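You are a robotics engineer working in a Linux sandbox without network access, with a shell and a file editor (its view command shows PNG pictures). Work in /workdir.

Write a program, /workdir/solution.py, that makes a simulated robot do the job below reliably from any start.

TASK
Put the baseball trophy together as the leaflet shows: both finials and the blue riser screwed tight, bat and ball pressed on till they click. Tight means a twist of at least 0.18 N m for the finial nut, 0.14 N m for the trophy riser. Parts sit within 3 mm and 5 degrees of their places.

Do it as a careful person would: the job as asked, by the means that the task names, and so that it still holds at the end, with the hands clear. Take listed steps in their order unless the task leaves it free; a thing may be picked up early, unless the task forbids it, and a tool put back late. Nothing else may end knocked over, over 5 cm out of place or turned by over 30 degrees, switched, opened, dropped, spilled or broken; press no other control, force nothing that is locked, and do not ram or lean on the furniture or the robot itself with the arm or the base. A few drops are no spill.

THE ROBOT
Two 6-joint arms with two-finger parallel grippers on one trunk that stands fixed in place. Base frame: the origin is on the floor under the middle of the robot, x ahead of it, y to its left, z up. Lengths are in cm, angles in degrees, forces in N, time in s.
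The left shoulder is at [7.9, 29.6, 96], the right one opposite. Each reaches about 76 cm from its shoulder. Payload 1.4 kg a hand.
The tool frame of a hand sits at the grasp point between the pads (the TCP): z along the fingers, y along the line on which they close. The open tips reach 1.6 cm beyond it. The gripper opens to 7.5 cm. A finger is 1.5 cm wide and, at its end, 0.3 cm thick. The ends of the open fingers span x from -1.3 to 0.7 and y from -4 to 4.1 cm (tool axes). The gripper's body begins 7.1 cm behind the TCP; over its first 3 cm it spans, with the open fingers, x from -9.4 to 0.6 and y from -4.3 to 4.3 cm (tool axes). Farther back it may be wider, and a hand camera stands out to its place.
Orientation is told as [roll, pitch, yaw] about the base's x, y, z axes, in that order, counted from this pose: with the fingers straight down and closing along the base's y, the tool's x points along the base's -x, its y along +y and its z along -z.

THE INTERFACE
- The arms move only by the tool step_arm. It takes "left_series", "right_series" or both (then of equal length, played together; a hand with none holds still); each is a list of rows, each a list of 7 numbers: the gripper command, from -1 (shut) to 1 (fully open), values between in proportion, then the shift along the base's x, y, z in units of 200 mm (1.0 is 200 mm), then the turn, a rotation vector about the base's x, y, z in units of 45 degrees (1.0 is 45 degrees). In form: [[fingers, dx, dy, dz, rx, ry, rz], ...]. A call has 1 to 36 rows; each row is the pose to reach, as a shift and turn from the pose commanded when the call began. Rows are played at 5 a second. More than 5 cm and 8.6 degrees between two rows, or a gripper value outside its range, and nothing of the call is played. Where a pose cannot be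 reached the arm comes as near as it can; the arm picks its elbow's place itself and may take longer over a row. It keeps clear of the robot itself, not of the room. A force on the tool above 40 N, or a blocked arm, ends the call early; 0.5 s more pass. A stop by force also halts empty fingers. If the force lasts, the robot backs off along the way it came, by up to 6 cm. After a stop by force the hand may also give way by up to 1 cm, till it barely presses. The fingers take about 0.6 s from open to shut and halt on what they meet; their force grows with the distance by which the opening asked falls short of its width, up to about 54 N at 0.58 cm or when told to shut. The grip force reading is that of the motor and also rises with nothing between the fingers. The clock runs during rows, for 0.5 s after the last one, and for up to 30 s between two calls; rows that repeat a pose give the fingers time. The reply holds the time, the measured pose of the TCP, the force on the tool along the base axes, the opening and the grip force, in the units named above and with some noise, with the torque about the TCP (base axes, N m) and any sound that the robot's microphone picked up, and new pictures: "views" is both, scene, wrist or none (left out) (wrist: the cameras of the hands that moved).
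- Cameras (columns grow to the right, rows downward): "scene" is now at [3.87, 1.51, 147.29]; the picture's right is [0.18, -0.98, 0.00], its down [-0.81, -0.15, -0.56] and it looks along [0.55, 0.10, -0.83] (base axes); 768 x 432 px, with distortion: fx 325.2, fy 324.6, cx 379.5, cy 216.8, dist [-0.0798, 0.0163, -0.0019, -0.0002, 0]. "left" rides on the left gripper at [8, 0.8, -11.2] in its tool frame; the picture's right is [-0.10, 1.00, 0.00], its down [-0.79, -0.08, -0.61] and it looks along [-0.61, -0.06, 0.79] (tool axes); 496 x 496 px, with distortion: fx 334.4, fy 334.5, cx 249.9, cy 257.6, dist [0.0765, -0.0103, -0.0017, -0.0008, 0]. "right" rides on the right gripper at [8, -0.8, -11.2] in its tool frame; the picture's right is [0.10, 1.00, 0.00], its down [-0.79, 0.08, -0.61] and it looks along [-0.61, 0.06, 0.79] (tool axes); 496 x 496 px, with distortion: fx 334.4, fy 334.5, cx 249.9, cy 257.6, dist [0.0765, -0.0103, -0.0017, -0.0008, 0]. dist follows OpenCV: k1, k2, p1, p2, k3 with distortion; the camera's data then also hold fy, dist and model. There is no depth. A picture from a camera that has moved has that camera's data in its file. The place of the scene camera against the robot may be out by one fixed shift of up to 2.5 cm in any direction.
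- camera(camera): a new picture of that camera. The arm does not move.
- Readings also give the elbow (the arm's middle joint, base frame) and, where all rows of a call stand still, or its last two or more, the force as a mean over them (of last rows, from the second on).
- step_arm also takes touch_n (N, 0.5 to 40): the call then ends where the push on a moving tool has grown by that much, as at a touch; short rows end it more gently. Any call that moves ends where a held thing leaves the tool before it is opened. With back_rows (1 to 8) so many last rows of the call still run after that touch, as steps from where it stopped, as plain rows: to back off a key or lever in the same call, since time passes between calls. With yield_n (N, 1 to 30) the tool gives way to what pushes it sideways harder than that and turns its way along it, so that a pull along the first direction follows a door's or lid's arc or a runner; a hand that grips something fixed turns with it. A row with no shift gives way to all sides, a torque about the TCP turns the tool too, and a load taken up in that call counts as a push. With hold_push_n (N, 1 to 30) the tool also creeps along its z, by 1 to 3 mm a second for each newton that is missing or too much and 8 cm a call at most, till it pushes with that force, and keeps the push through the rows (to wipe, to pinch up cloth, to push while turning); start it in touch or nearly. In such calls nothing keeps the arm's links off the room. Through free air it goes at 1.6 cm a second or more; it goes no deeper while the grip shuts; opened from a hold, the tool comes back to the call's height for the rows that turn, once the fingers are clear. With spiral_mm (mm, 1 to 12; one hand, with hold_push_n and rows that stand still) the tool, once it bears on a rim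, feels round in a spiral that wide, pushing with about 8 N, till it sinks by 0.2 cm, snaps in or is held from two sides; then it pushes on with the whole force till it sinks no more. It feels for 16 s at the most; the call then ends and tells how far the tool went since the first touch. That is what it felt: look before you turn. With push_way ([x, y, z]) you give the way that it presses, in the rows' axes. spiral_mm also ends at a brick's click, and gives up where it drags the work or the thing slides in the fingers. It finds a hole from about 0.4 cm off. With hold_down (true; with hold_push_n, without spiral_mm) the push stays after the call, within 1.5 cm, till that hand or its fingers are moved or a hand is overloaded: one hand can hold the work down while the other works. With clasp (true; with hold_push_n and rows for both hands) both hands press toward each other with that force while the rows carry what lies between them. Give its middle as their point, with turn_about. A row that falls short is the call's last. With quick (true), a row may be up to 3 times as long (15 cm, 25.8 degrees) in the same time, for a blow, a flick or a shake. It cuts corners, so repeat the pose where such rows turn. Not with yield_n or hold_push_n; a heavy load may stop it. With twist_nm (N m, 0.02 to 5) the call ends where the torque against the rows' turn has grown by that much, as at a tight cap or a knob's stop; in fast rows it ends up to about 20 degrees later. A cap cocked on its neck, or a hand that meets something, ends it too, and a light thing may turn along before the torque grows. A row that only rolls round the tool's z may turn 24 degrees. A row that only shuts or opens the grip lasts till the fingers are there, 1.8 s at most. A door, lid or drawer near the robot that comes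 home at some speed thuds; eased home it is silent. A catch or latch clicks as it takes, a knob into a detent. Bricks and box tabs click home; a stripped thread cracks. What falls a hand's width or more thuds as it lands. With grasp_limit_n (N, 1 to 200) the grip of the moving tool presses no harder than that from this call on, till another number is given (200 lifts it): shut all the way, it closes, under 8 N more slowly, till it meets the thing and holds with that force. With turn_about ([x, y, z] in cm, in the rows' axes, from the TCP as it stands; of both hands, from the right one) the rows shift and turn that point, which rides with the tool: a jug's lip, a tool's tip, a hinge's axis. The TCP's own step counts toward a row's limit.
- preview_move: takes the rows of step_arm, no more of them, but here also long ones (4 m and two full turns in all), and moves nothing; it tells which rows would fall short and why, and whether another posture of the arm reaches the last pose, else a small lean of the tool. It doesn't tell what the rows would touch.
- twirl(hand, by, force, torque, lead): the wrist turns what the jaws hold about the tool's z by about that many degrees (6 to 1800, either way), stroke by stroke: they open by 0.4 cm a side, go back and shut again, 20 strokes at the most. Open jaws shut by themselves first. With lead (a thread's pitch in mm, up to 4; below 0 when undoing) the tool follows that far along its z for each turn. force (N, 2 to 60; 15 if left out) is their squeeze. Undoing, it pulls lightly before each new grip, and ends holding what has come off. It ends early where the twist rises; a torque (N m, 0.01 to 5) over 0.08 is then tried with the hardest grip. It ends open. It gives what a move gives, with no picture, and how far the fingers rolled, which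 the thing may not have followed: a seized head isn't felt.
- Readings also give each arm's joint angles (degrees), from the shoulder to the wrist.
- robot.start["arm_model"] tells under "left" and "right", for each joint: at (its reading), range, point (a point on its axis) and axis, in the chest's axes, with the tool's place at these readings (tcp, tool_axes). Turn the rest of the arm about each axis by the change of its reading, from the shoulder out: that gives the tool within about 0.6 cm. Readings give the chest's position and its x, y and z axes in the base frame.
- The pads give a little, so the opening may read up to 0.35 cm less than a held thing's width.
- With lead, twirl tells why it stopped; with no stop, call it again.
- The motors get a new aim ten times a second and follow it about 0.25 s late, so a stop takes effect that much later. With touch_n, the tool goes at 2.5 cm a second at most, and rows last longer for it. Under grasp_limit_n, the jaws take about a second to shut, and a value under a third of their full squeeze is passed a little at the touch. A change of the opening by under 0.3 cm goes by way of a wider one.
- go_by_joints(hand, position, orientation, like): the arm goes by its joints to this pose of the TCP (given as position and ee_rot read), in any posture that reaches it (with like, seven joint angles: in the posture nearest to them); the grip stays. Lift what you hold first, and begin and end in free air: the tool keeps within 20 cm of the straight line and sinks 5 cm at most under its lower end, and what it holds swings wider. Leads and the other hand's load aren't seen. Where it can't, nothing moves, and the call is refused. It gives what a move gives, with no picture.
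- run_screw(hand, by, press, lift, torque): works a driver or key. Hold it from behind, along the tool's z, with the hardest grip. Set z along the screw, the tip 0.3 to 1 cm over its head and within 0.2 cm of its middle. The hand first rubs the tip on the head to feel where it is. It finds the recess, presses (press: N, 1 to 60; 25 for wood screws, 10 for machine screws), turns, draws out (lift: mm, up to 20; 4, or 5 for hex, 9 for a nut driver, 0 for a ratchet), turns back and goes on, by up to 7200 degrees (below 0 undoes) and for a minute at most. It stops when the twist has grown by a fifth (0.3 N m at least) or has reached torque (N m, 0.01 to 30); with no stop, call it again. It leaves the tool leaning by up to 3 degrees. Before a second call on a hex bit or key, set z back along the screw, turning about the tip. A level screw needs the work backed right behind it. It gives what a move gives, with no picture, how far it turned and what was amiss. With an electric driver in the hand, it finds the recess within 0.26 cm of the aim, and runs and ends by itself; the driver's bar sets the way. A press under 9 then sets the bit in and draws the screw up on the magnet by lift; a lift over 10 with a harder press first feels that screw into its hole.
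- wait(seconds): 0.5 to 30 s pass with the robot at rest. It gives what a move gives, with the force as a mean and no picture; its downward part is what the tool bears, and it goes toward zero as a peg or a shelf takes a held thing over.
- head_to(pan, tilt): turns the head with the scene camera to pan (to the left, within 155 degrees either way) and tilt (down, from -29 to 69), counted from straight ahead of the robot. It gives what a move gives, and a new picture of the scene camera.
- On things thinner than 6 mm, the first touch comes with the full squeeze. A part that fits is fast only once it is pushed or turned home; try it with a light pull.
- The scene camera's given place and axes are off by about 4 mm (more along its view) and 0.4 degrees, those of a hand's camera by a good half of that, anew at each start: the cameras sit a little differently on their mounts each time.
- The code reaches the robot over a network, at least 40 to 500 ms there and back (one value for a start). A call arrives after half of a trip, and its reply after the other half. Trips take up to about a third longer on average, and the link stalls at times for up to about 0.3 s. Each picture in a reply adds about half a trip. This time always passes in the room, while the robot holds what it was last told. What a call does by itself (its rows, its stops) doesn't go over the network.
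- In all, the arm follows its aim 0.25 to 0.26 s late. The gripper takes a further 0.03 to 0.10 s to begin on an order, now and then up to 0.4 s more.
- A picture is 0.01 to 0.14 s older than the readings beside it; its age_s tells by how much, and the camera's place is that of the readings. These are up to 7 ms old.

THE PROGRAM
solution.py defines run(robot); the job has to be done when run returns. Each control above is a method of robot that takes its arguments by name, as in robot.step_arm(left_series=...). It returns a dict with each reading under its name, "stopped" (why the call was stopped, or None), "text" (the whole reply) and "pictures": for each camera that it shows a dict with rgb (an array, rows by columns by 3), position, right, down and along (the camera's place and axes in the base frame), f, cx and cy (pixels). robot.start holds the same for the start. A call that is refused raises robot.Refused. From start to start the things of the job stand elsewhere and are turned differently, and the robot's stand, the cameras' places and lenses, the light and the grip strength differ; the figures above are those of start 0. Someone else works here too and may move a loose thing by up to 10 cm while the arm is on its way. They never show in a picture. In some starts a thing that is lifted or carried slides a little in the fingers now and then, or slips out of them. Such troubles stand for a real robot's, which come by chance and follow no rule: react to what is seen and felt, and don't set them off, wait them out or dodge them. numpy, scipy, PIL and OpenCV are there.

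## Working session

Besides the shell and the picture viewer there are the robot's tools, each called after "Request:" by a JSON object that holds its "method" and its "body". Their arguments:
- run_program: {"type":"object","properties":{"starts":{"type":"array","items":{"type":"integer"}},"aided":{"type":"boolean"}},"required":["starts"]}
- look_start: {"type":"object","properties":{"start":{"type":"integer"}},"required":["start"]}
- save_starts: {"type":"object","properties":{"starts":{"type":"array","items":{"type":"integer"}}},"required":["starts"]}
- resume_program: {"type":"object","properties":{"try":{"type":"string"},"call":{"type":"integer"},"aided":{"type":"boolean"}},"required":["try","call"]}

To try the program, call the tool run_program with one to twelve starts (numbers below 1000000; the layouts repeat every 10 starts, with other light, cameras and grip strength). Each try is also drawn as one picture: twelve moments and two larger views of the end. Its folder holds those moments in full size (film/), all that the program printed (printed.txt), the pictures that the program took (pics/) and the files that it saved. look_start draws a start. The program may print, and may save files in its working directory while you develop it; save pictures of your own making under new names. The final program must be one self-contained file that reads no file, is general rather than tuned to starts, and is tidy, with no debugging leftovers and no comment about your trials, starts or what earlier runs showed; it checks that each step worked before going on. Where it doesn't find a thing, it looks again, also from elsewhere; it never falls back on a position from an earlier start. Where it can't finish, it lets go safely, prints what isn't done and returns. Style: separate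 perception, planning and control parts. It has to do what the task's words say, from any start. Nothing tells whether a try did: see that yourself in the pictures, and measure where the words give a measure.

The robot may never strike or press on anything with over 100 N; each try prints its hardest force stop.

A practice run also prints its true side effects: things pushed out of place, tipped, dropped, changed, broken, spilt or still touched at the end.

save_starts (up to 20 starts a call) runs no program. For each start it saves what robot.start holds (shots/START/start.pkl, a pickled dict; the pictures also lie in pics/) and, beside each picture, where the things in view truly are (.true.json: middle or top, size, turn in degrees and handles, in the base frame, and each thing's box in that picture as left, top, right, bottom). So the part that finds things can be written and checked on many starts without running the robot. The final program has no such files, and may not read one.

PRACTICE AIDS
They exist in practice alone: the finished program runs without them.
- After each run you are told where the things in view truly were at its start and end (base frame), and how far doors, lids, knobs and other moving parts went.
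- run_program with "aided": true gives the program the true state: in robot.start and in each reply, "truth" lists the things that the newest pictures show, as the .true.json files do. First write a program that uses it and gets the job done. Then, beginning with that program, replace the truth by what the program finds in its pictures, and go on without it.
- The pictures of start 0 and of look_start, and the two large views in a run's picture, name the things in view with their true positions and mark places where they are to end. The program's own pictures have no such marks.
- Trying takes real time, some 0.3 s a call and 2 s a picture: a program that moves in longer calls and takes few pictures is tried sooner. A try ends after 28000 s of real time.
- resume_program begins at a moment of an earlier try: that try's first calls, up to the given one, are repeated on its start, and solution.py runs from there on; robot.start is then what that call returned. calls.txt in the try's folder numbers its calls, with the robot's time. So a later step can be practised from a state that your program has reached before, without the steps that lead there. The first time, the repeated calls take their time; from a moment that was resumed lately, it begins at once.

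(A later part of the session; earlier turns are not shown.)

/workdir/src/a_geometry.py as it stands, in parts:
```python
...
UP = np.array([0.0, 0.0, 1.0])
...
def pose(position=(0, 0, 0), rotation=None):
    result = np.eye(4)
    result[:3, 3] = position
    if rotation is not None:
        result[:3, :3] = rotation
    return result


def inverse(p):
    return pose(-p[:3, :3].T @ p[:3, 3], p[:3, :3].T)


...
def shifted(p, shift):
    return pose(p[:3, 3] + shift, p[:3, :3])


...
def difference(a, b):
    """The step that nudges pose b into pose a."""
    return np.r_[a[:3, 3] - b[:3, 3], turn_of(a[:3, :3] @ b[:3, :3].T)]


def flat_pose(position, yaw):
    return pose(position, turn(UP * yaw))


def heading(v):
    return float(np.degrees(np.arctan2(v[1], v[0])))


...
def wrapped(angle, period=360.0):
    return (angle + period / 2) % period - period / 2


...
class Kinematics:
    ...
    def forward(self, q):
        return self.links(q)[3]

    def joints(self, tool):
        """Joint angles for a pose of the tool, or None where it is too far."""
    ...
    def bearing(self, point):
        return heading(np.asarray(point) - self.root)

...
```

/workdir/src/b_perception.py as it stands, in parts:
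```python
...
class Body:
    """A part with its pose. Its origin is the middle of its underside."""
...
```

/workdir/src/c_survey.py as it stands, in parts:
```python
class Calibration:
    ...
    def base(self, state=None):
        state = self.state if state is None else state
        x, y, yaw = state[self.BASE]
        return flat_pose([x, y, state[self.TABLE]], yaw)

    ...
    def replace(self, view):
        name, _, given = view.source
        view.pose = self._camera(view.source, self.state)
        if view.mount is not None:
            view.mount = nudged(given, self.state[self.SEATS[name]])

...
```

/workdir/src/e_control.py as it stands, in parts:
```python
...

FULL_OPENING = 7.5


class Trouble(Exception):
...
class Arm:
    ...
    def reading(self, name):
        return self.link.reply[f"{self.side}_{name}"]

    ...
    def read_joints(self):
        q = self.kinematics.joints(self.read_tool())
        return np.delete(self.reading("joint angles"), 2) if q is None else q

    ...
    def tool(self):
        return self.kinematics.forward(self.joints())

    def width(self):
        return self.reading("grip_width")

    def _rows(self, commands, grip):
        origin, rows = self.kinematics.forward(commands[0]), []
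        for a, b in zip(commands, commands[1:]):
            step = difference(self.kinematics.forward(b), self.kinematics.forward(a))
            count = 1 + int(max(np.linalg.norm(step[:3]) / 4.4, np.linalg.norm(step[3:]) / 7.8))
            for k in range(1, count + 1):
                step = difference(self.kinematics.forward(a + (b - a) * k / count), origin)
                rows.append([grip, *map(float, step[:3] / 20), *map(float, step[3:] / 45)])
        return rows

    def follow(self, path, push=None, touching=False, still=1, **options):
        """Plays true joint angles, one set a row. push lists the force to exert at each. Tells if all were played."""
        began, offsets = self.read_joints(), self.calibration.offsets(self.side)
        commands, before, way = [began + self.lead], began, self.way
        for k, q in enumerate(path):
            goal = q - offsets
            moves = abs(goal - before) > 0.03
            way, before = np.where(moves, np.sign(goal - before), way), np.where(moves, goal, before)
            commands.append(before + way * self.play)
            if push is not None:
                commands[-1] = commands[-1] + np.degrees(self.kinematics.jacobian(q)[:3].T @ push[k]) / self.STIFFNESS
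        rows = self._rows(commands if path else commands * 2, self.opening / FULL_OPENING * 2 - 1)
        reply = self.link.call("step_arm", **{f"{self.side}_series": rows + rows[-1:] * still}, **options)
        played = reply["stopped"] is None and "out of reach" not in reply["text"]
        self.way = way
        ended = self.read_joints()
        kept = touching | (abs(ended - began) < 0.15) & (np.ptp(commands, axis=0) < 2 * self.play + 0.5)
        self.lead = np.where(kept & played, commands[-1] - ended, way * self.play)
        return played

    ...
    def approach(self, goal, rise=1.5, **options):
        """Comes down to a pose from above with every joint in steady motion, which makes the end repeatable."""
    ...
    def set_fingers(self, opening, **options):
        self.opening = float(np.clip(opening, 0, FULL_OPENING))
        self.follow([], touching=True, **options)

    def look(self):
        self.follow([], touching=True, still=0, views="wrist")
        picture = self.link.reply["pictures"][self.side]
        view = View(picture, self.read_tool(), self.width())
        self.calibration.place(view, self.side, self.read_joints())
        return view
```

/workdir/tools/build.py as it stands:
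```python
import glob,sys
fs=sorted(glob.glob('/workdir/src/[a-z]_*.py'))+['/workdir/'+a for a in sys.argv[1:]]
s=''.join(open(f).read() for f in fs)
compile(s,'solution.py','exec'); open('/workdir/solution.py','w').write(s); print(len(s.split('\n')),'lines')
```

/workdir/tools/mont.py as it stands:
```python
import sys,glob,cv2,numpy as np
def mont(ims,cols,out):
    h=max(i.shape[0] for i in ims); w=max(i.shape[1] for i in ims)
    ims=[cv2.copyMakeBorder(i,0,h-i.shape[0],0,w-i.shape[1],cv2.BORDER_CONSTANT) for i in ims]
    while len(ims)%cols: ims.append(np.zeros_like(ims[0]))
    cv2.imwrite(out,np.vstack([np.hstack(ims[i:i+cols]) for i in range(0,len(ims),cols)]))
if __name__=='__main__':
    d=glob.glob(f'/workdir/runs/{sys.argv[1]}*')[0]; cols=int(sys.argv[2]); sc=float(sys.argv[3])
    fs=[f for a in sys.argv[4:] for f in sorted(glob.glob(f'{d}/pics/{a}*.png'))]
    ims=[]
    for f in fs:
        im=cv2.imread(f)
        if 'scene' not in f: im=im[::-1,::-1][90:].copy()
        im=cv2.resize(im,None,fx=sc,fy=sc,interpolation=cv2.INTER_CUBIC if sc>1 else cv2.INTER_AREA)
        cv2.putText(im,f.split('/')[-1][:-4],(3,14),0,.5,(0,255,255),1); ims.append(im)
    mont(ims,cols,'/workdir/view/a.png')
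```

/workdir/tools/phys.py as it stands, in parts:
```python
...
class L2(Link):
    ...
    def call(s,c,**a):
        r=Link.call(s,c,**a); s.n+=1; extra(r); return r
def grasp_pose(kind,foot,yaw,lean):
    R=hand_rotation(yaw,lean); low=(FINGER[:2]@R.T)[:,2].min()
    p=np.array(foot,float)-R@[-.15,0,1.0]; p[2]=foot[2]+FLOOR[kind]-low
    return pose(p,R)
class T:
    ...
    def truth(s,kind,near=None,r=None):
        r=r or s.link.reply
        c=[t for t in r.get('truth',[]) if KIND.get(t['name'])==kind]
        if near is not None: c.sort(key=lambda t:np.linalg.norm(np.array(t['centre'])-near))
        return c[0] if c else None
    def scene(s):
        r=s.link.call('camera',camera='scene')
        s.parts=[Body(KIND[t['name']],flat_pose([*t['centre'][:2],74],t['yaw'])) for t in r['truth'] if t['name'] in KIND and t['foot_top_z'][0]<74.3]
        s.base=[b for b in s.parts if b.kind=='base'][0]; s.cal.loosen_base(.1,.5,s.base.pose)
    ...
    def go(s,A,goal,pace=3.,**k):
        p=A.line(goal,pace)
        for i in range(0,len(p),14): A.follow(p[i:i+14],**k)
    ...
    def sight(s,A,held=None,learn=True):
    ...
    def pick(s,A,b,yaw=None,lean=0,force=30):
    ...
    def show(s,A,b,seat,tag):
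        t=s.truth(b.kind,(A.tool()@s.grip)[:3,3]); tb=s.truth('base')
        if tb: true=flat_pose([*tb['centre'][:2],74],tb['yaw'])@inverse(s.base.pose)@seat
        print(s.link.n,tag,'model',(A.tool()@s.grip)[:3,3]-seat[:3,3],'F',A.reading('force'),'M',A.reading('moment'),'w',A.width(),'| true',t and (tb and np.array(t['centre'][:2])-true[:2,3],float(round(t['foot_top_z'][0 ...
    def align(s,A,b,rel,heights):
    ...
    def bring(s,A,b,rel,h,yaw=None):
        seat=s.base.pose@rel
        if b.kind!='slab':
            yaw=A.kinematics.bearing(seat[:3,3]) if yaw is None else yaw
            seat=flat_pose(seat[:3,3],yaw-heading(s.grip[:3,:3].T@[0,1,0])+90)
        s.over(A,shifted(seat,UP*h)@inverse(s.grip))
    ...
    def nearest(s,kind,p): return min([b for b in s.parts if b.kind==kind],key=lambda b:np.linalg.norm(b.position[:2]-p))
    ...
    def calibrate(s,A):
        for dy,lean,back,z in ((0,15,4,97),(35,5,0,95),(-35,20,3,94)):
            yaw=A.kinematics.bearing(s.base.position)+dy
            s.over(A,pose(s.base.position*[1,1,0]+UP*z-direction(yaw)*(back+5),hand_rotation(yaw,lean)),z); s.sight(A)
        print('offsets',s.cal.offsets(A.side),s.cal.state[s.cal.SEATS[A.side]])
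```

Request:
{"method": "resume_program", "body": {"try": "011_start5", "call": 199, "aided": true}}

```text
start 5: the program ran to its end; ended at 378 s after 50 calls; force stops 0; side effects: none; picture: runs/014_start5/film.png
truly, at the start (base frame, cm): trophy base middle [37.2, -7.6, 81.0], turned -136.0 degrees; trophy column middle [34.2, 4.1, 78.0], turned -110.0 degrees; trophy column middle [50.0, 2.2, 78.0], turned -32.0 degrees; marble slab middle [60.3, 19.0, 75.3], turned 67.0 degrees; little bat middle [44.5, 4.8, 77.6], turned 21.0 degrees; finial nut middle [44.8, -18.3, 75.7], turned 73.0 degrees; finial nut middle [30.3, -22.6, 75.7], turned 17.0 degrees; trophy riser middle [34.0, -37.7, 76.2], turned 45.0 degrees; trophy ball middle [46.2, -28.9, 76.9], turned -175.0 degrees
truly, at the end (base frame, cm): trophy base middle [37.2, -7.6, 81.0], turned -136.0 degrees; trophy column middle [33.0, -11.6, 81.2], turned -102.0 degrees; trophy column middle [41.3, -3.6, 81.2], turned -9.0 degrees; marble slab middle [37.2, -7.7, 86.5], turned 44.0 degrees; little bat middle [37.2, -7.6, 80.8], turned 21.0 degrees; finial nut middle [44.8, -18.3, 75.7], turned 73.0 degrees; finial nut middle [30.3, -22.6, 75.7], turned 17.0 degrees; trophy riser middle [34.0, -37.7, 76.2], turned 45.0 degrees; trophy ball middle [46.2, -28.9, 76.9], turned -175.0 degrees; brown carton right bottom flap middle [41.2, 67.0, 74.4], turned to -0.0 degrees (shut 90.0, open 0.0); brown carton back bottom flap middle [41.0, 70.5, 75.1], turned to 0.0 degrees (shut 90.0, open 0.0); brown carton right wall middle [50.2, 66.5, 74.4], turned to 2.0 degrees (shut 90.0, open 0.0); brown carton back wall middle [50.4, 70.0, 75.1], turned to 178.0 degrees (shut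 90.0, open 0.0); red tape gun middle [53.3, 43.7, 76.9], turned 7.0 degrees
truly, parts that move: brown carton right bottom flap turns from 90 (shut) to 0 (open) degrees: -0 at the start, -0 to -0 on the way, -0 at the end; brown carton back bottom flap turns from 90 (shut) to 0 (open) degrees: 0 at the start, 0 to 0 on the way, 0 at the end; brown carton right wall turns from 90 (shut) to 0 (open) degrees: 2 at the start, 2 to 2 on the way, 2 at the end; brown carton back wall turns from 90 (shut) to 0 (open) degrees: 178 at the start, 178 to 178 on the way, 178 at the end; brown carton front bottom flap turns from 90 (shut) to 0 (open) degrees: 0 at the start, 0 to 0 on the way, 0 at the end; brown carton left bottom flap turns from 90 (shut) to 0 (open) degrees: 0 at the start, 0 to 0 on the way, 0 at the end; brown carton right top flap turns from 90 (shut) to 0 (open) degrees: -0 at the start, -0 to -0 on the way, -0 at the end; brown carton back top flap turns from 90 (shut) to 0 (open) degrees: 0 at the start, 0 to 0 on the way, 0 at the end
1] held [  0.78 429.  ] [ 1.39 -0.06  3.08] [-0.41 -0.   -0.91]
    off [-0.29  0.71  4.67] tilt [ 0.03 -0.75]
34 hover model [-0.2   0.76  4.74] F [6.1, -7.8, -1.3] M [0.1, 0.05, -0.03] w 0.45 | true (array([-0.3,  0.6]), 4.3, 1, 44.0) ([37.2, -7.6, 81.0], -136.0, 0)
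      appr [ 0.11  0.08  0.74 -0.8  -0.66  0.23] [-0.15 -1.18  0.52 -0.38  0.03  0.08]
36 sight 0.75 d [ 0.08  0.11  0.   -0.12  0.09 -0.03] odd 1.0 sd [0.02 0.02 0.02 0.1  0.09 0.12] held [  0.77 426.  ] [ 1.38 -0.02  3.1 ] [-0.41 -0.   -0.91]
    off [0.35 0.2  3.99] tilt [-0.69  1.09]
36 hover model [0.3  0.14 3.98] F [1.6, -1.3, -0.7] M [0.03, 0.08, -0.08] w 0.45 | true (array([0.3, 0.2]), 3.7, 1, 44.0) ([37.2, -7.6, 81.0], -136.0, 0)
      appr [-0.   -0.09  0.32 -0.26 -0.42 -0.12] [ 0.13 -0.37 -0.   -0.1   0.14 -0.06]
38 sight 0.75 d [ 0.07  0.07  0.   -0.11  0.11 -0.06] odd 0.6 sd [0.02 0.02 0.02 0.1  0.1  0.11] held [  0.81 428.  ] [ 1.39 -0.02  3.07] [-0.41 -0.   -0.91]
    off [ 0.   -0.08  3.33] tilt [-0.32  0.29]
38 hover model [-0.04 -0.13  3.33] F [0.3, 0.1, -0.5] M [0.06, 0.11, -0.1] w 0.45 | true (array([ 0. , -0.1]), 3.1, 0, 44.0) ([37.2, -7.6, 81.0], -136.0, 0)
      appr [-0.05  0.04 -0.   -0.06  0.03  0.21] [ 0.01 -0.19  0.33 -0.16  0.04  0.23]
40 sight 0.78 d [ 0.04  0.08  0.01 -0.04  0.09  0.04] odd 0.6 sd [0.02 0.02 0.02 0.1  0.09 0.11] held [  0.81 426.  ] [ 1.37 -0.03  3.09] [-0.41 -0.   -0.91]
    off [-0.05  0.03  2.99] tilt [0.09 0.06]
40 hover model [-0.08 -0.02  2.98] F [0.9, 0.1, -0.6] M [0.03, 0.08, -0.06] w 0.45 | true (array([0., 0.]), 2.8, 0, 44.0) ([37.2, -7.6, 81.0], -136.0, 0)
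      appr [-0.08  0.14 -0.26  0.3   0.27 -0.16] [-0.05  0.06  0.39 -0.05 -0.1  -0.19]
42 sight 0.78 d [ 0.03  0.07  0.04 -0.02  0.09  0.04] odd 0.6 sd [0.02 0.02 0.02 0.1  0.1  0.1 ] held [  0.8 428. ] [ 1.37 -0.02  3.1 ] [-0.41 -0.   -0.91]
42 last model [-0.11  0.11  2.72] F [-1.0, 3.2, -3.2] M [0.05, 0.06, -0.08] w 0.45 | true (array([-0.11,  0.1 ]), 2.5, 1, 44.0) ([37.2, -7.6, 81.0], -136.0, 0)
     >> the left tool went since the first touch: [-0.03, -0.02, -0.02]
43 spiral model [-0.02 -0.22  0.13] F [5.1, -1.6, 7.2] M [-0.09, 0.34, -0.07] w 0.46 | true (array([-0.01, -0.1 ]), 0.0, 0, 44.0) ([37.2, -7.6, 81.0], -136.0, 0)
46 sight 0.67 d [ 0.02  0.07 -0.26  0.11  0.28 -0.13] odd 6.4 sd [0.02 0.02 0.01 0.14 0.12 0.11]
RELEASED {'name': 'marble slab', 'centre': [37.2, -7.7, 86.5], 'size': [16.0, 5.2, 2.6], 'yaw': 44.0, 'tilt': 0, 'foot_top_z': [85.2, 87.8]} [37.94 -8.25 85.2 ]
```

```bash
cd /workdir && sed -e 's/np.float64//g; s/array//g' runs/014_start5/printed.txt | cut -c1-230 | head -30
```

```text
     >> taken
11 sight 0.82 d [-0.44 -0.43  0.45 -2.96 -0.51  2.14] odd 1.3 sd [0.04 0.04 0.03 0.12 0.12 0.14]
15 sight 0.83 d [-0.05  0.09 -0.07  0.01 -0.27 -0.1 ] odd 0.7 sd [0.03 0.03 0.03 0.1  0.11 0.11]
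19 sight 0.81 d [ 0.16 -0.01  0.    0.2   0.07  0.34] odd 1.9 sd [0.03 0.03 0.03 0.11 0.09 0.1 ]
23 part slab [  0.11 320.  ] [63.96 18.74 74.1 ] moved [ 3.66 -0.26  0.1 ]
25 part slab [  0.87 427.  ] [61.66 18.28 74.09] moved [-2.3  -0.46 -0.01]
      settle [-0.92  0.56 -0.12  0.87  1.29  0.56] [-0.18 -1.45  2.82  0.06  0.7   0.11]
      settle [ 0.85 -0.31  0.4  -0.9  -1.42 -0.52] [-0.07  0.76 -2.03 -0.27 -0.79 -0.28]
      settle [ 0.08 -0.2   0.14 -0.03 -0.05  0.12] [ 0.19  0.21 -0.74  0.45  0.11  0.3 ]
   at [ 0.08 -0.2   0.14 -0.03 -0.05  0.12]
29 grip 0.45 52.8 hand moved [ 0.11 -0.19  0.15 -0.02 -0.27  0.16]
34 sight 0.75 d [-0.18 -0.16 -0.13  0.25  0.09 -0.49] odd 7.1 sd [0.02 0.02 0.02 0.1  0.1  0.11] held [  0.78 429.  ] [ 1.39 -0.06  3.08] [-0.41 -0.   -0.91]
    off [-0.29  0.71  4.67] tilt [ 0.03 -0.75]
34 hover model [-0.2   0.76  4.74] F [6.1, -7.8, -1.3] M [0.1, 0.05, -0.03] w 0.45 | true (([-0.3,  0.6]), 4.3, 1, 44.0) ([37.2, -7.6, 81.0], -136.0, 0)
      appr [ 0.11  0.08  0.74 -0.8  -0.66  0.23] [-0.15 -1.18  0.52 -0.38  0.03  0.08]
36 sight 0.75 d [ 0.08  0.11  0.   -0.12  0.09 -0.03] odd 1.0 sd [0.02 0.02 0.02 0.1  0.09 0.12] held [  0.77 426.  ] [ 1.38 -0.02  3.1 ] [-0.41 -0.   -0.91]
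    off [0.35 0.2  3.99] tilt [-0.69  1.09]
36 hover model [0.3  0.14 3.98] F [1.6, -1.3, -0.7] M [0.03, 0.08, -0.08] w 0.45 | true (([0.3, 0.2]), 3.7, 1, 44.0) ([37.2, -7.6, 81.0], -136.0, 0)
      appr [-0.   -0.09  0.32 -0.26 -0.42 -0.12] [ 0.13 -0.37 -0.   -0.1   0.14 -0.06]
38 sight 0.75 d [ 0.07  0.07  0.   -0.11  0.11 -0.06] odd 0.6 sd [0.02 0.02 0.02 0.1  0.1  0.11] held [  0.81 428.  ] [ 1.39 -0.02  3.07] [-0.41 -0.   -0.91]
    off [ 0.   -0.08  3.33] tilt [-0.32  0.29]
38 hover model [-0.04 -0.13  3.33] F [0.3, 0.1, -0.5] M [0.06, 0.11, -0.1] w 0.45 | true (([ 0. , -0.1]), 3.1, 0, 44.0) ([37.2, -7.6, 81.0], -136.0, 0)
      appr [-0.05  0.04 -0.   -0.06  0.03  0.21] [ 0.01 -0.19  0.33 -0.16  0.04  0.23]
40 sight 0.78 d [ 0.04  0.08  0.01 -0.04  0.09  0.04] odd 0.6 sd [0.02 0.02 0.02 0.1  0.09 0.11] held [  0.81 426.  ] [ 1.37 -0.03  3.09] [-0.41 -0.   -0.91]
    off [-0.05  0.03  2.99] tilt [0.09 0.06]
40 hover model [-0.08 -0.02  2.98] F [0.9, 0.1, -0.6] M [0.03, 0.08, -0.06] w 0.45 | true (([0., 0.]), 2.8, 0, 44.0) ([37.2, -7.6, 81.0], -136.0, 0)
      appr [-0.08  0.14 -0.26  0.3   0.27 -0.16] [-0.05  0.06  0.39 -0.05 -0.1  -0.19]
42 sight 0.78 d [ 0.03  0.07  0.04 -0.02  0.09  0.04] odd 0.6 sd [0.02 0.02 0.02 0.1  0.1  0.1 ] held [  0.8 428. ] [ 1.37 -0.02  3.1 ] [-0.41 -0.   -0.91]
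42 last model [-0.11  0.11  2.72] F [-1.0, 3.2, -3.2] M [0.05, 0.06, -0.08] w 0.45 | true (([-0.11,  0.1 ]), 2.5, 1, 44.0) ([37.2, -7.6, 81.0], -136.0, 0)
     >> the left tool went since the first touch: [-0.03, -0.02, -0.02]
```

```bash
cd /workdir && cat > tools/t5.py <<'E'

def run(robot):
    s=T(robot); L,A=s.arms['left'],s.arms['right']
    s.go(A,shifted(A.tool(),UP*2)); s.scene()
    for k,p in (('bat',[0,0,3.2]),('column',[5.8,0,3.2]),('column',[-5.8,0,3.2]),('slab',[0,0,11.2])): s.seated.append((Body(k,np.eye(4)),pose(p)))
    s.calibrate(A)
    b=s.nearest('finial',[45,-18]); s.pick(A,b,force=30)
    rel=pose([5.8,0,12.5]); s.bring(A,b,rel,4,yaw=20)
    g=s.align(A,b,rel,(1.9,1.7,1.7)); seat=s.base.pose@rel
    s.sight(A,b); s.show(A,b,seat,'last')
    still=[[-1,0,0,0,0,0,0]]
    s.link.call('step_arm',right_series=still*3,hold_push_n=6,spiral_mm=6,push_way=[0,0,-1],views='wrist'); s.show(A,b,seat,'spiral')
    for k in range(3):
        s.link.call('twirl',hand='right',by=180,force=15,torque=.25,lead=1.5); A.opening=A.width(); A.look(); s.show(A,b,seat,'twirl')
        print(A.reading('position'),A.reading('ee_rot'),A.reading('joint angles'))
E
python3 tools/build.py tools/phys.py tools/t5.py; tail -3 runs/014_start5/calls.txt
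```

```text
934 lines
247 373.9 s step_arm
248 376.5 s step_arm
249 377.5 s step_arm
```

Request:
{"method": "resume_program", "body": {"try": "014_start5", "call": 249, "aided": true}}

```text
start 5: the program ran to its end; ended at 563 s after 42 calls; force stops 0; side effects: trophy finial0 is still touched; picture: runs/015_start5/film.png
truly, at the start (base frame, cm): trophy base middle [37.2, -7.6, 81.0], turned -136.0 degrees; trophy column middle [34.2, 4.1, 78.0], turned -110.0 degrees; trophy column middle [50.0, 2.2, 78.0], turned -32.0 degrees; marble slab middle [60.3, 19.0, 75.3], turned 67.0 degrees; little bat middle [44.5, 4.8, 77.6], turned 21.0 degrees; finial nut middle [44.8, -18.3, 75.7], turned 73.0 degrees; finial nut middle [30.3, -22.6, 75.7], turned 17.0 degrees; trophy riser middle [34.0, -37.7, 76.2], turned 45.0 degrees; trophy ball middle [46.2, -28.9, 76.9], turned -175.0 degrees
truly, at the end (base frame, cm): trophy base middle [37.2, -7.6, 81.0], turned -136.0 degrees; trophy column middle [33.0, -11.6, 81.2], turned -102.0 degrees; trophy column middle [41.4, -3.6, 81.2], turned -9.0 degrees; marble slab middle [37.3, -7.7, 86.5], turned 44.0 degrees; little bat middle [37.2, -7.6, 80.8], turned 21.0 degrees; finial nut middle [33.0, -11.6, 88.9], turned -37.0 degrees; finial nut middle [30.3, -22.6, 75.7], turned 17.0 degrees; trophy riser middle [34.0, -37.7, 76.2], turned 45.0 degrees; trophy ball middle [46.2, -28.9, 76.9], turned -175.0 degrees; brown carton right bottom flap middle [41.2, 67.0, 74.4], turned to -0.0 degrees (shut 90.0, open 0.0); brown carton back bottom flap middle [41.0, 70.5, 75.1], turned to 0.0 degrees (shut 90.0, open 0.0); brown carton right wall middle [50.2, 66.5, 74.4], turned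 to 2.0 degrees (shut 90.0, open 0.0); brown carton back wall middle [50.4, 70.0, 75.1], turned to 178.0 degrees (shut 90.0, open 0.0); leaflet middle [75.3, -13.2, 87.3], turned -89.0 degrees; brown carton front bottom flap middle [41.9, 85.5, 74.2], turned to 0.0 degrees (shut 90.0, open 0.0); red tape gun middle [53.3, 43.7, 76.9], turned 7.0 degrees
truly, parts that move: brown carton right bottom flap turns from 90 (shut) to 0 (open) degrees: -0 at the start, -0 to -0 on the way, -0 at the end; brown carton back bottom flap turns from 90 (shut) to 0 (open) degrees: 0 at the start, 0 to 0 on the way, 0 at the end; brown carton right wall turns from 90 (shut) to 0 (open) degrees: 2 at the start, 2 to 2 on the way, 2 at the end; brown carton back wall turns from 90 (shut) to 0 (open) degrees: 178 at the start, 178 to 178 on the way, 178 at the end; brown carton front bottom flap turns from 90 (shut) to 0 (open) degrees: 0 at the start, 0 to 0 on the way, 0 at the end; brown carton left bottom flap turns from 90 (shut) to 0 (open) degrees: 0 at the start, 0 to 0 on the way, 0 at the end; brown carton right top flap turns from 90 (shut) to 0 (open) degrees: -0 at the start, -0 to -0 on the way, -0 at the end; brown carton back top flap turns from 90 (shut) to 0 (open) degrees: 0 at the start, 0 to 0 on the way, 0 at the end
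.3 sd [0.02 0.02 0.04 0.1  0.11 0.09] held [ 0.69 94.  ] [-0.05  0.1   1.89] [ 0.02 -0.01 -1.  ]
    off [ 0.29 -0.28  1.75] tilt [-0.37 -0.86]
31 hover model [ 0.13 -0.21  1.67] F [0.6, -0.8, 2.0] M [0.02, 0.05, 0.09] w 2.5 | true (array([ 0.37, -0.37]), 1.6, 1, 75.0) ([37.2, -7.6, 81.0], -136.0, 0)
      appr [ 0.07 -0.04 -0.09  0.03 -0.05  0.12] [-0.1   0.08  0.1  -0.23  0.01 -0.22]
33 sight 0.71 d [ 0.11 -0.07  0.07  0.   -0.18 -0.29] odd 3.0 sd [0.02 0.02 0.04 0.1  0.11 0.09] held [ 0.69 96.  ] [-0.07  0.09  1.86] [ 0.02 -0.01 -1.  ]
    off [ 0.05 -0.03  1.61] tilt [0.15 0.14]
33 hover model [-0.05  0.02  1.54] F [0.6, -0.7, 2.0] M [0.04, 0.05, 0.09] w 2.5 | true (array([ 0.17, -0.07]), 1.5, 2, 75.0) ([37.2, -7.6, 81.0], -136.0, 0)
      appr [ 0.02  0.02  0.07 -0.11  0.05 -0.  ] [ 0.03  0.12 -0.32  0.3   0.07  0.04]
35 sight 0.71 d [ 0.09 -0.07  0.05 -0.06 -0.1  -0.22] odd 2.0 sd [0.02 0.02 0.04 0.1  0.11 0.09] held [ 0.67 84.  ] [-0.09  0.05  1.83] [ 0.02 -0.   -1.  ]
35 last model [-0.06  0.04  1.72] F [0.2, -0.6, 1.6] M [0.01, 0.08, 0.07] w 2.5 | true (array([ 0.16, -0.06]), 1.6, 2, 75.0) ([37.2, -7.6, 81.0], -136.0, 0)
     >> the right tool went since the first touch: [-0.09, 0.11, -0.73]
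     >> stopped in row 3 (right hand): it sank and bears again, or is held from two sides; the commanded pose is now the measured one
36 spiral model [-0.18  0.13  0.78] F [-0.5, 0.1, 1.5] M [-0.09, 0.0, 0.03] w 2.5 | true (array([-0.04,  0.04]), 0.7, 0, 75.0) ([37.2, -7.6, 81.0], -136.0, 0)
     >> fingers rolled: 113.0
     >> strokes: 5
     >> stopped: the arm has no room for the strokes
38 twirl model [-0.22  0.48 -0.19] F [3.8, 1.2, 0.7] M [0.0, 0.03, 0.02] w 2.62 | true (array([-0.04,  0.04]), 0.7, 0, -33.0) ([37.2, -7.6, 81.0], -136.0, 0)
[32.9, -11.08, 88.46] [-4.6, 1.9, -78.6] [26.2, 16.5, 0.0, 108.3, 59.2, 87.0, 104.5]
     >> fingers rolled: 2.0
     >> strokes: 2
40 twirl model [-0.09  0.26  0.37] F [-0.1, -0.4, 1.0] M [-0.04, 0.02, -0.01] w 7.49 | true (array([-0.04,  0.04]), 0.7, 0, -34.0) ([37.2, -7.6, 81.0], -136.0, 0)
[32.98, -11.32, 88.98] [-3.2, 1.5, -90.8] [26.4, 12.6, 0.0, 111.8, 57.7, 87.3, 117.1]
     >> fingers rolled: 3.0
     >> strokes: 3
     >> stopped: the arm has no room for the strokes
42 twirl model [-0.14  0.45 -0.19] F [2.5, 1.2, 1.3] M [-0.02, -0.07, 0.06] w 2.64 | true (array([-0.04,  0.04]), 0.7, 0, -37.0) ([37.2, -7.6, 81.0], -136.0, 0)
[33.0, -11.15, 88.44] [-4.8, 2.2, -91.5] [26.0, 14.2, 0.0, 111.4, 57.7, 85.8, 117.3]
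```

```bash
cd /workdir && sed -e 's/np.float64//g; s/array//g' runs/015_start5/printed.txt | cut -c1-200 | head -19; tail -8 runs/015_start5/calls.txt; python3 tools/mont.py 015 3 1 $(ls runs/015_start5/pics | grep png | tail -6 | cut -c1-3)
```

```text
     >> taken
7 sight 0.87 d [-0.03  0.03  0.09 -2.09 -2.33  0.28] odd 1.6 sd [0.04 0.03 0.04 0.11 0.12 0.09]
11 sight 0.72 d [ 0.17  0.05 -0.07  0.12  0.04 -0.41] odd 1.9 sd [0.02 0.03 0.03 0.11 0.1  0.09]
16 sight 0.77 d [-0.15 -0.01 -0.28  0.35 -0.53  0.5 ] odd 5.4 sd [0.03 0.03 0.03 0.1  0.11 0.1 ]
offsets [ 0.06  0.01  0.13 -0.86  2.89 -0.45] [ 0.1  -0.08 -0.02  0.02 -0.01  0.03]
20 part finial [ 0.58 87.  ] [ 45.25 -18.96  73.97] moved [ 0.45 -0.66 -0.03]
22 part finial [  0.58 104.  ] [ 45.25 -18.96  73.77] moved [-0.   -0.   -0.21]
      settle [ 0.03 -0.03  0.09  0.03 -0.09 -0.08] [-0.06 -0.15  0.05  0.01 -0.    0.02]
   at [ 0.03 -0.03  0.09  0.03 -0.09 -0.08]
24 grip 2.5 31.5 hand moved [ 0.04  0.02  0.07 -0.33 -0.31  0.02]
29 sight 0.81 d [ 0.01  0.14  0.06  0.29 -0.4  -0.09] odd 3.7 sd [0.03 0.02 0.05 0.11 0.12 0.09] held [ 0.71 82.  ] [-0.06  0.03  1.94] [ 0.02  0.   -1.  ]
    off [-0.02  0.1   4.19] tilt [-1.51 -0.16]
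29 hover model [-0.   -0.02  4.14] F [0.6, 1.6, 3.1] M [-0.01, 0.06, -0.01] w 2.5 | true (([0.07, 0.03]), 4.2, 0, 76.0) ([37.2, -7.6, 81.0], -136.0, 0)
      appr [ 0.13 -0.11 -0.19  0.39 -0.36 -0.61] [-0.4  -0.28  0.75 -0.99 -0.15  0.21]
31 sight 0.69 d [ 0.16 -0.14  0.05  0.31 -0.35 -0.32] odd 6.3 sd [0.02 0.02 0.04 0.1  0.11 0.09] held [ 0.69 94.  ] [-0.05  0.1   1.89] [ 0.02 -0.01 -1.  ]
    off [ 0.29 -0.28  1.75] tilt [-0.37 -0.86]
31 hover model [ 0.13 -0.21  1.67] F [0.6, -0.8, 2.0] M [0.02, 0.05, 0.09] w 2.5 | true (([ 0.37, -0.37]), 1.6, 1, 75.0) ([37.2, -7.6, 81.0], -136.0, 0)
      appr [ 0.07 -0.04 -0.09  0.03 -0.05  0.12] [-0.1   0.08  0.1  -0.23  0.01 -0.22]
33 sight 0.71 d [ 0.11 -0.07  0.07  0.   -0.18 -0.29] odd 3.0 sd [0.02 0.02 0.04 0.1  0.11 0.09] held [ 0.69 96.  ] [-0.07  0.09  1.86] [ 0.02 -0.01 -1.  ]
284 434.1 s step_arm
285 437.3 s step_arm
286 468.6 s twirl
287 469.9 s step_arm
288 532.2 s twirl
289 533.0 s step_arm
290 561.7 s twirl
291 563.0 s step_arm
```

View /workdir/view/a.png

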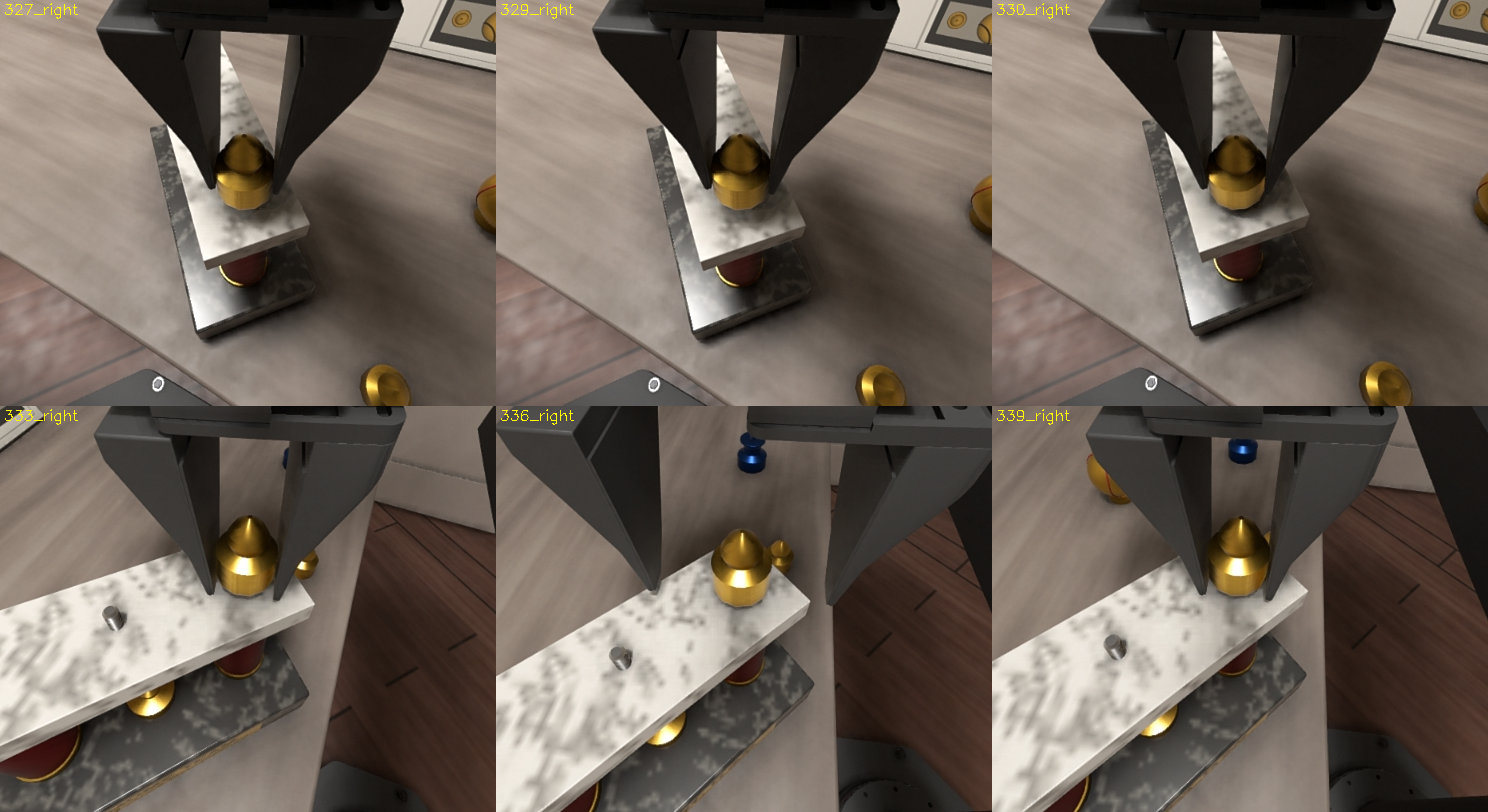

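```bash
cd /workdir && cat >> tools/phys.py <<'E'
    def spin(s,A,axis,start,angles,dz=0):
        out=[]
        for k,a in enumerate(angles):
            P=flat_pose(axis+UP*dz*(k+1)/len(angles),a)@inverse(pose(axis))@start
            out.append(A.kinematics.joints(P))
        return out
    def st(s,A,kind,tag):
        t=s.truth(kind,A.tool()[:3,3]); tb=s.truth('base')
        print(s.link.n,s.link.reply['clock'],tag,A.tool()[:3,3],'roll',round(A.read_joints()[5],1),'F',A.reading('force'),'M',A.reading('moment'),'w',A.width(),A.reading('gripper_force'),'|',t and (t['centre'],t['foot_top_z'][0],t['yaw']),tb and (tb['centre'][:2],tb['yaw'],tb['tilt']))
E
cat > tools/t6.py <<'E'

def run(robot):
    s=T(robot); A=s.arms['right']; s.cal.state[6:12]=[0.06,0.01,0.13,-0.86,2.89,-0.45]
    P=A.tool(); axis=(P@[-.08,.07,1.85,1])[:3]; b=A.kinematics.bearing(axis)
    A.set_fingers(5.0,views='wrist'); s.st(A,'finial','open')
    for k in range(7):
        g=grasp_pose('finial',axis,b+88,0); g=shifted(g,g[:3,0]*-.1)
        up=shifted(A.tool(),UP*2.5); s.go(A,up,1.5)
        a0=wrapped(heading(g[:,1])-heading(up[:,1])+90)-90
        n=int(abs(a0)/7)+1
        A.follow(s.spin(A,axis,up,np.linspace(0,a0,n+1)[1:]))
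        A.approach(g,2.0); print('   miss',difference(A.tool(),g))
        A.set_fingers(0,grasp_limit_n=10,views='wrist'); s.st(A,'finial','shut')
        ok=A.follow(s.spin(A,axis,A.tool(),np.linspace(0,-176,27)[1:],-.1),twist_nm=.15,views='wrist'); s.st(A,'finial','turned')
        t=s.truth('finial',A.tool()[:3,3]); axis[2]=t['foot_top_z'][0]+.05
        if not ok: break
        A.set_fingers(5.0)
E
python3 tools/build.py tools/phys.py tools/t6.py
```

```text
945 lines
```

Request:
{"method": "resume_program", "body": {"try": "015_start5", "call": 285, "aided": true}}

```text
start 5: the program crashed; ended at 440 s after 3 calls; force stops 0; side effects: none; picture: runs/016_start5/film.png
truly, at the start (base frame, cm): trophy base middle [37.2, -7.6, 81.0], turned -136.0 degrees; trophy column middle [34.2, 4.1, 78.0], turned -110.0 degrees; trophy column middle [50.0, 2.2, 78.0], turned -32.0 degrees; marble slab middle [60.3, 19.0, 75.3], turned 67.0 degrees; little bat middle [44.5, 4.8, 77.6], turned 21.0 degrees; finial nut middle [44.8, -18.3, 75.7], turned 73.0 degrees; finial nut middle [30.3, -22.6, 75.7], turned 17.0 degrees; trophy riser middle [34.0, -37.7, 76.2], turned 45.0 degrees; trophy ball middle [46.2, -28.9, 76.9], turned -175.0 degrees
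truly, at the end (base frame, cm): trophy base middle [37.2, -7.6, 81.0], turned -136.0 degrees; trophy column middle [33.0, -11.6, 81.2], turned -102.0 degrees; trophy column middle [41.3, -3.6, 81.2], turned -9.0 degrees; marble slab middle [37.2, -7.7, 86.5], turned 44.0 degrees; little bat middle [37.2, -7.6, 80.8], turned 21.0 degrees; finial nut middle [33.0, -11.6, 88.9], turned 75.0 degrees; finial nut middle [30.3, -22.6, 75.7], turned 17.0 degrees; trophy riser middle [34.0, -37.7, 76.2], turned 45.0 degrees; trophy ball middle [46.2, -28.9, 76.9], turned -175.0 degrees; brown carton right bottom flap middle [41.2, 67.0, 74.4], turned to -0.0 degrees (shut 90.0, open 0.0); brown carton back bottom flap middle [41.0, 70.5, 75.1], turned to 0.0 degrees (shut 90.0, open 0.0); brown carton right wall middle [50.2, 66.5, 74.4], turned to 2.0 degrees (shut 90.0, open 0.0); brown carton back wall middle [50.4, 70.0, 75.1], turned to 178.0 degrees (shut 90.0, open 0.0); brown carton front bottom flap middle [41.9, 85.5, 74.2], turned to 0.0 degrees (shut 90.0, open 0.0); leaflet middle [75.3, -13.2, 87.3], turned -89.0 degrees; red tape gun middle [53.3, 43.7, 76.9], turned 7.0 degrees
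truly, parts that move: brown carton right bottom flap turns from 90 (shut) to 0 (open) degrees: -0 at the start, -0 to -0 on the way, -0 at the end; brown carton back bottom flap turns from 90 (shut) to 0 (open) degrees: 0 at the start, 0 to 0 on the way, 0 at the end; brown carton right wall turns from 90 (shut) to 0 (open) degrees: 2 at the start, 2 to 2 on the way, 2 at the end; brown carton back wall turns from 90 (shut) to 0 (open) degrees: 178 at the start, 178 to 178 on the way, 178 at the end; brown carton front bottom flap turns from 90 (shut) to 0 (open) degrees: 0 at the start, 0 to 0 on the way, 0 at the end; brown carton left bottom flap turns from 90 (shut) to 0 (open) degrees: 0 at the start, 0 to 0 on the way, 0 at the end
1 438.5 open [ 33.44 -12.22  89.14] roll 12.7 F [-1.1, 0.5, 0.0] M [-0.03, 0.0, -0.02] w 5.03 0.0 | ([33.0, -11.6, 88.9], 87.2, 75.0) ([37.2, -7.6], -136.0, 0)
Traceback (most recent call last):
  File "solution.py", line 704, in call
    self.reply = {**self.reply, **getattr(self.robot, control)(**arguments)}
                                  ~~~~~~~~~~~~~~~~~~~~~~~~~~~~^^^^^^^^^^^^^
Refused: the rows must be a list of 1 to 36 entries

The above exception was the direct cause of the following exception:

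Traceback (most recent call last):
  File "solution.py", line 938, in run
    A.follow(s.spin(A,axis,up,np.linspace(0,a0,n+1)[1:]))
    ~~~~~~~~^^^^^^^^^^^^^^^^^^^^^^^^^^^^^^^^^^^^^^^^^^^^^
  File "solution.py", line 765, in follow
    reply = self.link.call("step_arm", **{f"{self.side}_series": rows + rows[-1:] * still}, **options)
  File "solution.py", line 821, in call
    r=Link.call(s,c,**a); s.n+=1; extra(r); return r
  File "solution.py", line 706, in call
    raise Trouble(f"{control} was refused: {refusal}") from refusal
<run_path>.Trouble: step_arm was refused: the rows must be a list of 1 to 36 entries
```

```bash
cd /workdir && sed -e 's/np.float64//g; s/array//g' runs/016_start5/printed.txt | cut -c1-200 | head -12
```

```text
1 438.5 open [ 33.44 -12.22  89.14] roll 12.7 F [-1.1, 0.5, 0.0] M [-0.03, 0.0, -0.02] w 5.03 0.0 | ([33.0, -11.6, 88.9], 87.2, 75.0) ([37.2, -7.6], -136.0, 0)
Traceback (most recent call last):
  File "solution.py", line 704, in call
    self.reply = {**self.reply, **getattr(self.robot, control)(**arguments)}
                                  ~~~~~~~~~~~~~~~~~~~~~~~~~~~~^^^^^^^^^^^^^
Refused: the rows must be a list of 1 to 36 entries
```

```bash
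cd /workdir && python3 - <<'E'
s=open('src/e_control.py').read()
a=s.index("    def _rows("); b=s.index("    def follow(")
s=s[:a]+'''    def _play(self, commands, still, views, options):
        """Sends joint commands as rows, in as many calls as they need. Tells whether all were played."""
        poses = [self.kinematics.forward(commands[0])]
        for a, b in zip(commands, commands[1:]):
            step = difference(self.kinematics.forward(b), poses[-1])
            count = 1 + int(max(np.linalg.norm(step[:3]) / 4.5, np.linalg.norm(step[3:]) / 8.2))
            poses += [self.kinematics.forward(a + (b - a) * k / count) for k in range(1, count + 1)]
        poses += poses[-1:] * still
        grip = self.opening / FULL_OPENING * 2 - 1
        for first in range(0, len(poses) - 1, MOST_ROWS):
            steps = [difference(p, poses[first]) for p in poses[first + 1:first + 1 + MOST_ROWS]]
            rows = [[grip, *map(float, step[:3] / 20), *map(float, step[3:] / 45)] for step in steps]
            reply = self.link.call("step_arm", **{f"{self.side}_series": rows}, **options,
                                   views=views if first + 1 + MOST_ROWS >= len(poses) else "none")
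            if reply["stopped"] or "out of reach" in reply["text"]:
                return False
        return True

'''+s[b:]
s=s.replace("""        rows = self._rows(commands if path else commands * 2, self.opening / FULL_OPENING * 2 - 1)
        reply = self.link.call("step_arm", **{f"{self.side}_series": rows + rows[-1:] * still}, **options)
        played = reply["stopped"] is None and "out of reach" not in reply["text"]
""","""        played = self._play(commands, still + (len(path) == 0), views, options)
""").replace("touching=False, still=1, **options","touching=False, still=1, views=\"none\", **options").replace("FULL_OPENING = 7.5\n","FULL_OPENING = 7.5\nMOST_ROWS = 36\n")
open('src/e_control.py','w').write(s)
s=open('tools/t6.py').read()
s=s.replace("wrapped(heading(g[:,1])-heading(up[:,1])+90)-90","(heading(g[:,1])-heading(up[:,1]))%360")
open('tools/t6.py','w').write(s)
E
python3 tools/build.py tools/phys.py tools/t6.py
```

```text
952 lines
```

Request:
{"method": "resume_program", "body": {"try": "015_start5", "call": 285, "aided": true}}

```text
start 5: the program ran to its end; ended at 578 s after 43 calls; force stops 0; side effects: none; picture: runs/017_start5/film.png
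truly, at the start (base frame, cm): trophy base middle [37.2, -7.6, 81.0], turned -136.0 degrees; trophy column middle [34.2, 4.1, 78.0], turned -110.0 degrees; trophy column middle [50.0, 2.2, 78.0], turned -32.0 degrees; marble slab middle [60.3, 19.0, 75.3], turned 67.0 degrees; little bat middle [44.5, 4.8, 77.6], turned 21.0 degrees; finial nut middle [44.8, -18.3, 75.7], turned 73.0 degrees; finial nut middle [30.3, -22.6, 75.7], turned 17.0 degrees; trophy riser middle [34.0, -37.7, 76.2], turned 45.0 degrees; trophy ball middle [46.2, -28.9, 76.9], turned -175.0 degrees
truly, at the end (base frame, cm): trophy base middle [37.2, -7.6, 81.0], turned -136.0 degrees; trophy column middle [33.0, -11.6, 81.2], turned -102.0 degrees; trophy column middle [41.3, -3.6, 81.2], turned -9.0 degrees; marble slab middle [37.2, -7.7, 86.5], turned 44.0 degrees; little bat middle [37.2, -7.6, 80.8], turned 21.0 degrees; finial nut middle [33.0, -11.6, 88.6], turned -66.0 degrees; finial nut middle [30.3, -22.6, 75.7], turned 17.0 degrees; trophy riser middle [34.0, -37.7, 76.2], turned 45.0 degrees; trophy ball middle [46.2, -28.9, 76.9], turned -175.0 degrees; brown carton right bottom flap middle [41.2, 67.0, 74.4], turned to -0.0 degrees (shut 90.0, open 0.0); brown carton back bottom flap middle [41.0, 70.5, 75.1], turned to 0.0 degrees (shut 90.0, open 0.0); brown carton right wall middle [50.2, 66.5, 74.4], turned to 2.0 degrees (shut 90.0, open 0.0); brown carton back wall middle [50.4, 70.0, 75.1], turned to 178.0 degrees (shut 90.0, open 0.0); brown carton front bottom flap middle [41.9, 85.5, 74.2], turned to 0.0 degrees (shut 90.0, open 0.0); leaflet middle [75.3, -13.2, 87.3], turned -89.0 degrees; red tape gun middle [53.3, 43.7, 76.9], turned 7.0 degrees
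truly, parts that move: brown carton right bottom flap turns from 90 (shut) to 0 (open) degrees: -0 at the start, -0 to -0 on the way, -0 at the end; brown carton back bottom flap turns from 90 (shut) to 0 (open) degrees: 0 at the start, 0 to 0 on the way, 0 at the end; brown carton right wall turns from 90 (shut) to 0 (open) degrees: 2 at the start, 2 to 2 on the way, 2 at the end; brown carton back wall turns from 90 (shut) to 0 (open) degrees: 178 at the start, 178 to 178 on the way, 178 at the end; brown carton front bottom flap turns from 90 (shut) to 0 (open) degrees: 0 at the start, 0 to 0 on the way, 0 at the end
.1, -0.9, 2.2] M [0.02, 0.1, 0.02] w 2.53 6.6 | ([33.0, -11.6, 88.9], 87.2, 75.0) ([37.2, -7.6], -136.0, 0)
6 454.8 turned [ 33.58 -12.28  89.01] roll 79.4 F [4.0, 1.0, 0.2] M [0.1, -0.12, 0.08] w 2.52 6.6 | ([33.0, -11.6, 88.9], 87.1, -99.0) ([37.2, -7.6], -136.0, 0)
   miss [-0.03 -0.06 -0.03  0.13  0.1   0.59]
11 468.4 shut [ 33.55 -12.14  89.01] roll -80.5 F [0.1, -1.0, 2.1] M [0.06, 0.01, 0.07] w 2.5 11.0 | ([33.0, -11.6, 88.9], 87.1, -99.0) ([37.2, -7.6], -136.0, 0)
12 474.5 turned [ 33.55 -12.21  88.88] roll 79.5 F [3.0, 1.6, 0.4] M [0.12, -0.22, 0.1] w 2.5 10.4 | ([33.0, -11.6, 88.8], 87.1, 86.0) ([37.2, -7.6], -136.0, 0)
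   miss [-0.03 -0.07 -0.31 -0.23  0.49  0.92]
17 488.3 shut [ 33.55 -12.15  88.76] roll -80.7 F [1.0, -1.4, 1.0] M [0.05, 0.08, 0.03] w 2.51 11.2 | ([33.0, -11.6, 88.8], 87.1, 86.0) ([37.2, -7.6], -136.0, 0)
18 494.4 turned [ 33.49 -12.15  88.64] roll 79.6 F [5.6, 0.4, -1.4] M [0.18, -0.07, 0.12] w 2.51 10.5 | ([33.0, -11.6, 88.8], 87.0, -89.0) ([37.2, -7.6], -136.0, 0)
   miss [ 0.06 -0.1  -0.11 -0.46  0.11  0.7 ]
23 508.2 shut [ 33.6  -12.22  88.82] roll -80.5 F [-0.5, -1.9, 2.9] M [0.08, 0.1, 0.05] w 2.56 11.1 | ([33.0, -11.6, 88.8], 87.0, -90.0) ([37.2, -7.6], -136.0, 0)
24 517.1 turned [ 33.45 -12.15  88.71] roll 79.7 F [3.9, 0.7, -0.4] M [0.02, -0.09, 0.08] w 2.56 11.2 | ([33.0, -11.6, 88.7], 87.0, 96.0) ([37.2, -7.6], -136.0, 0)
   miss [ 0.12 -0.04 -0.05  0.05  0.21  1.  ]
29 530.7 shut [ 33.61 -12.22  88.82] roll -80.9 F [1.0, 0.6, 3.6] M [0.07, 0.03, 0.06] w 2.57 6.3 | ([33.0, -11.6, 88.7], 87.0, 96.0) ([37.2, -7.6], -136.0, 0)
30 536.8 turned [ 33.44 -12.15  88.7 ] roll 79.5 F [4.1, 1.3, -0.2] M [0.03, -0.13, 0.09] w 2.57 6.0 | ([33.0, -11.6, 88.7], 86.9, -77.0) ([37.2, -7.6], -136.0, 0)
   miss [-0.04  0.01 -0.03 -0.05  0.22  0.6 ]
35 550.6 shut [ 33.54 -12.1   88.83] roll -80.5 F [0.7, -0.7, 2.1] M [0.02, 0.14, 0.06] w 2.51 12.0 | ([33.0, -11.6, 88.7], 86.9, -78.0) ([37.2, -7.6], -136.0, 0)
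36 556.6 turned [ 33.55 -12.28  88.73] roll 79.1 F [2.8, 0.9, 0.4] M [0.08, -0.19, 0.09] w 2.52 11.7 | ([33.0, -11.6, 88.7], 86.9, 110.0) ([37.2, -7.6], -136.0, 0)
   miss [ 0.06 -0.06 -0.02  0.22  0.15  0.29]
41 570.5 shut [ 33.6  -12.21  88.81] roll -80.6 F [0.8, -2.2, 2.1] M [0.06, 0.07, 0.04] w 2.52 11.1 | ([33.0, -11.6, 88.7], 86.9, 109.0) ([37.2, -7.6], -136.0, 0)
42 576.5 turned [ 33.47 -12.11  88.69] roll 79.5 F [3.5, 0.6, 0.5] M [0.06, -0.12, 0.07] w 2.52 10.4 | ([33.0, -11.6, 88.6], 86.9, -65.0) ([37.2, -7.6], -136.0, 0)
```

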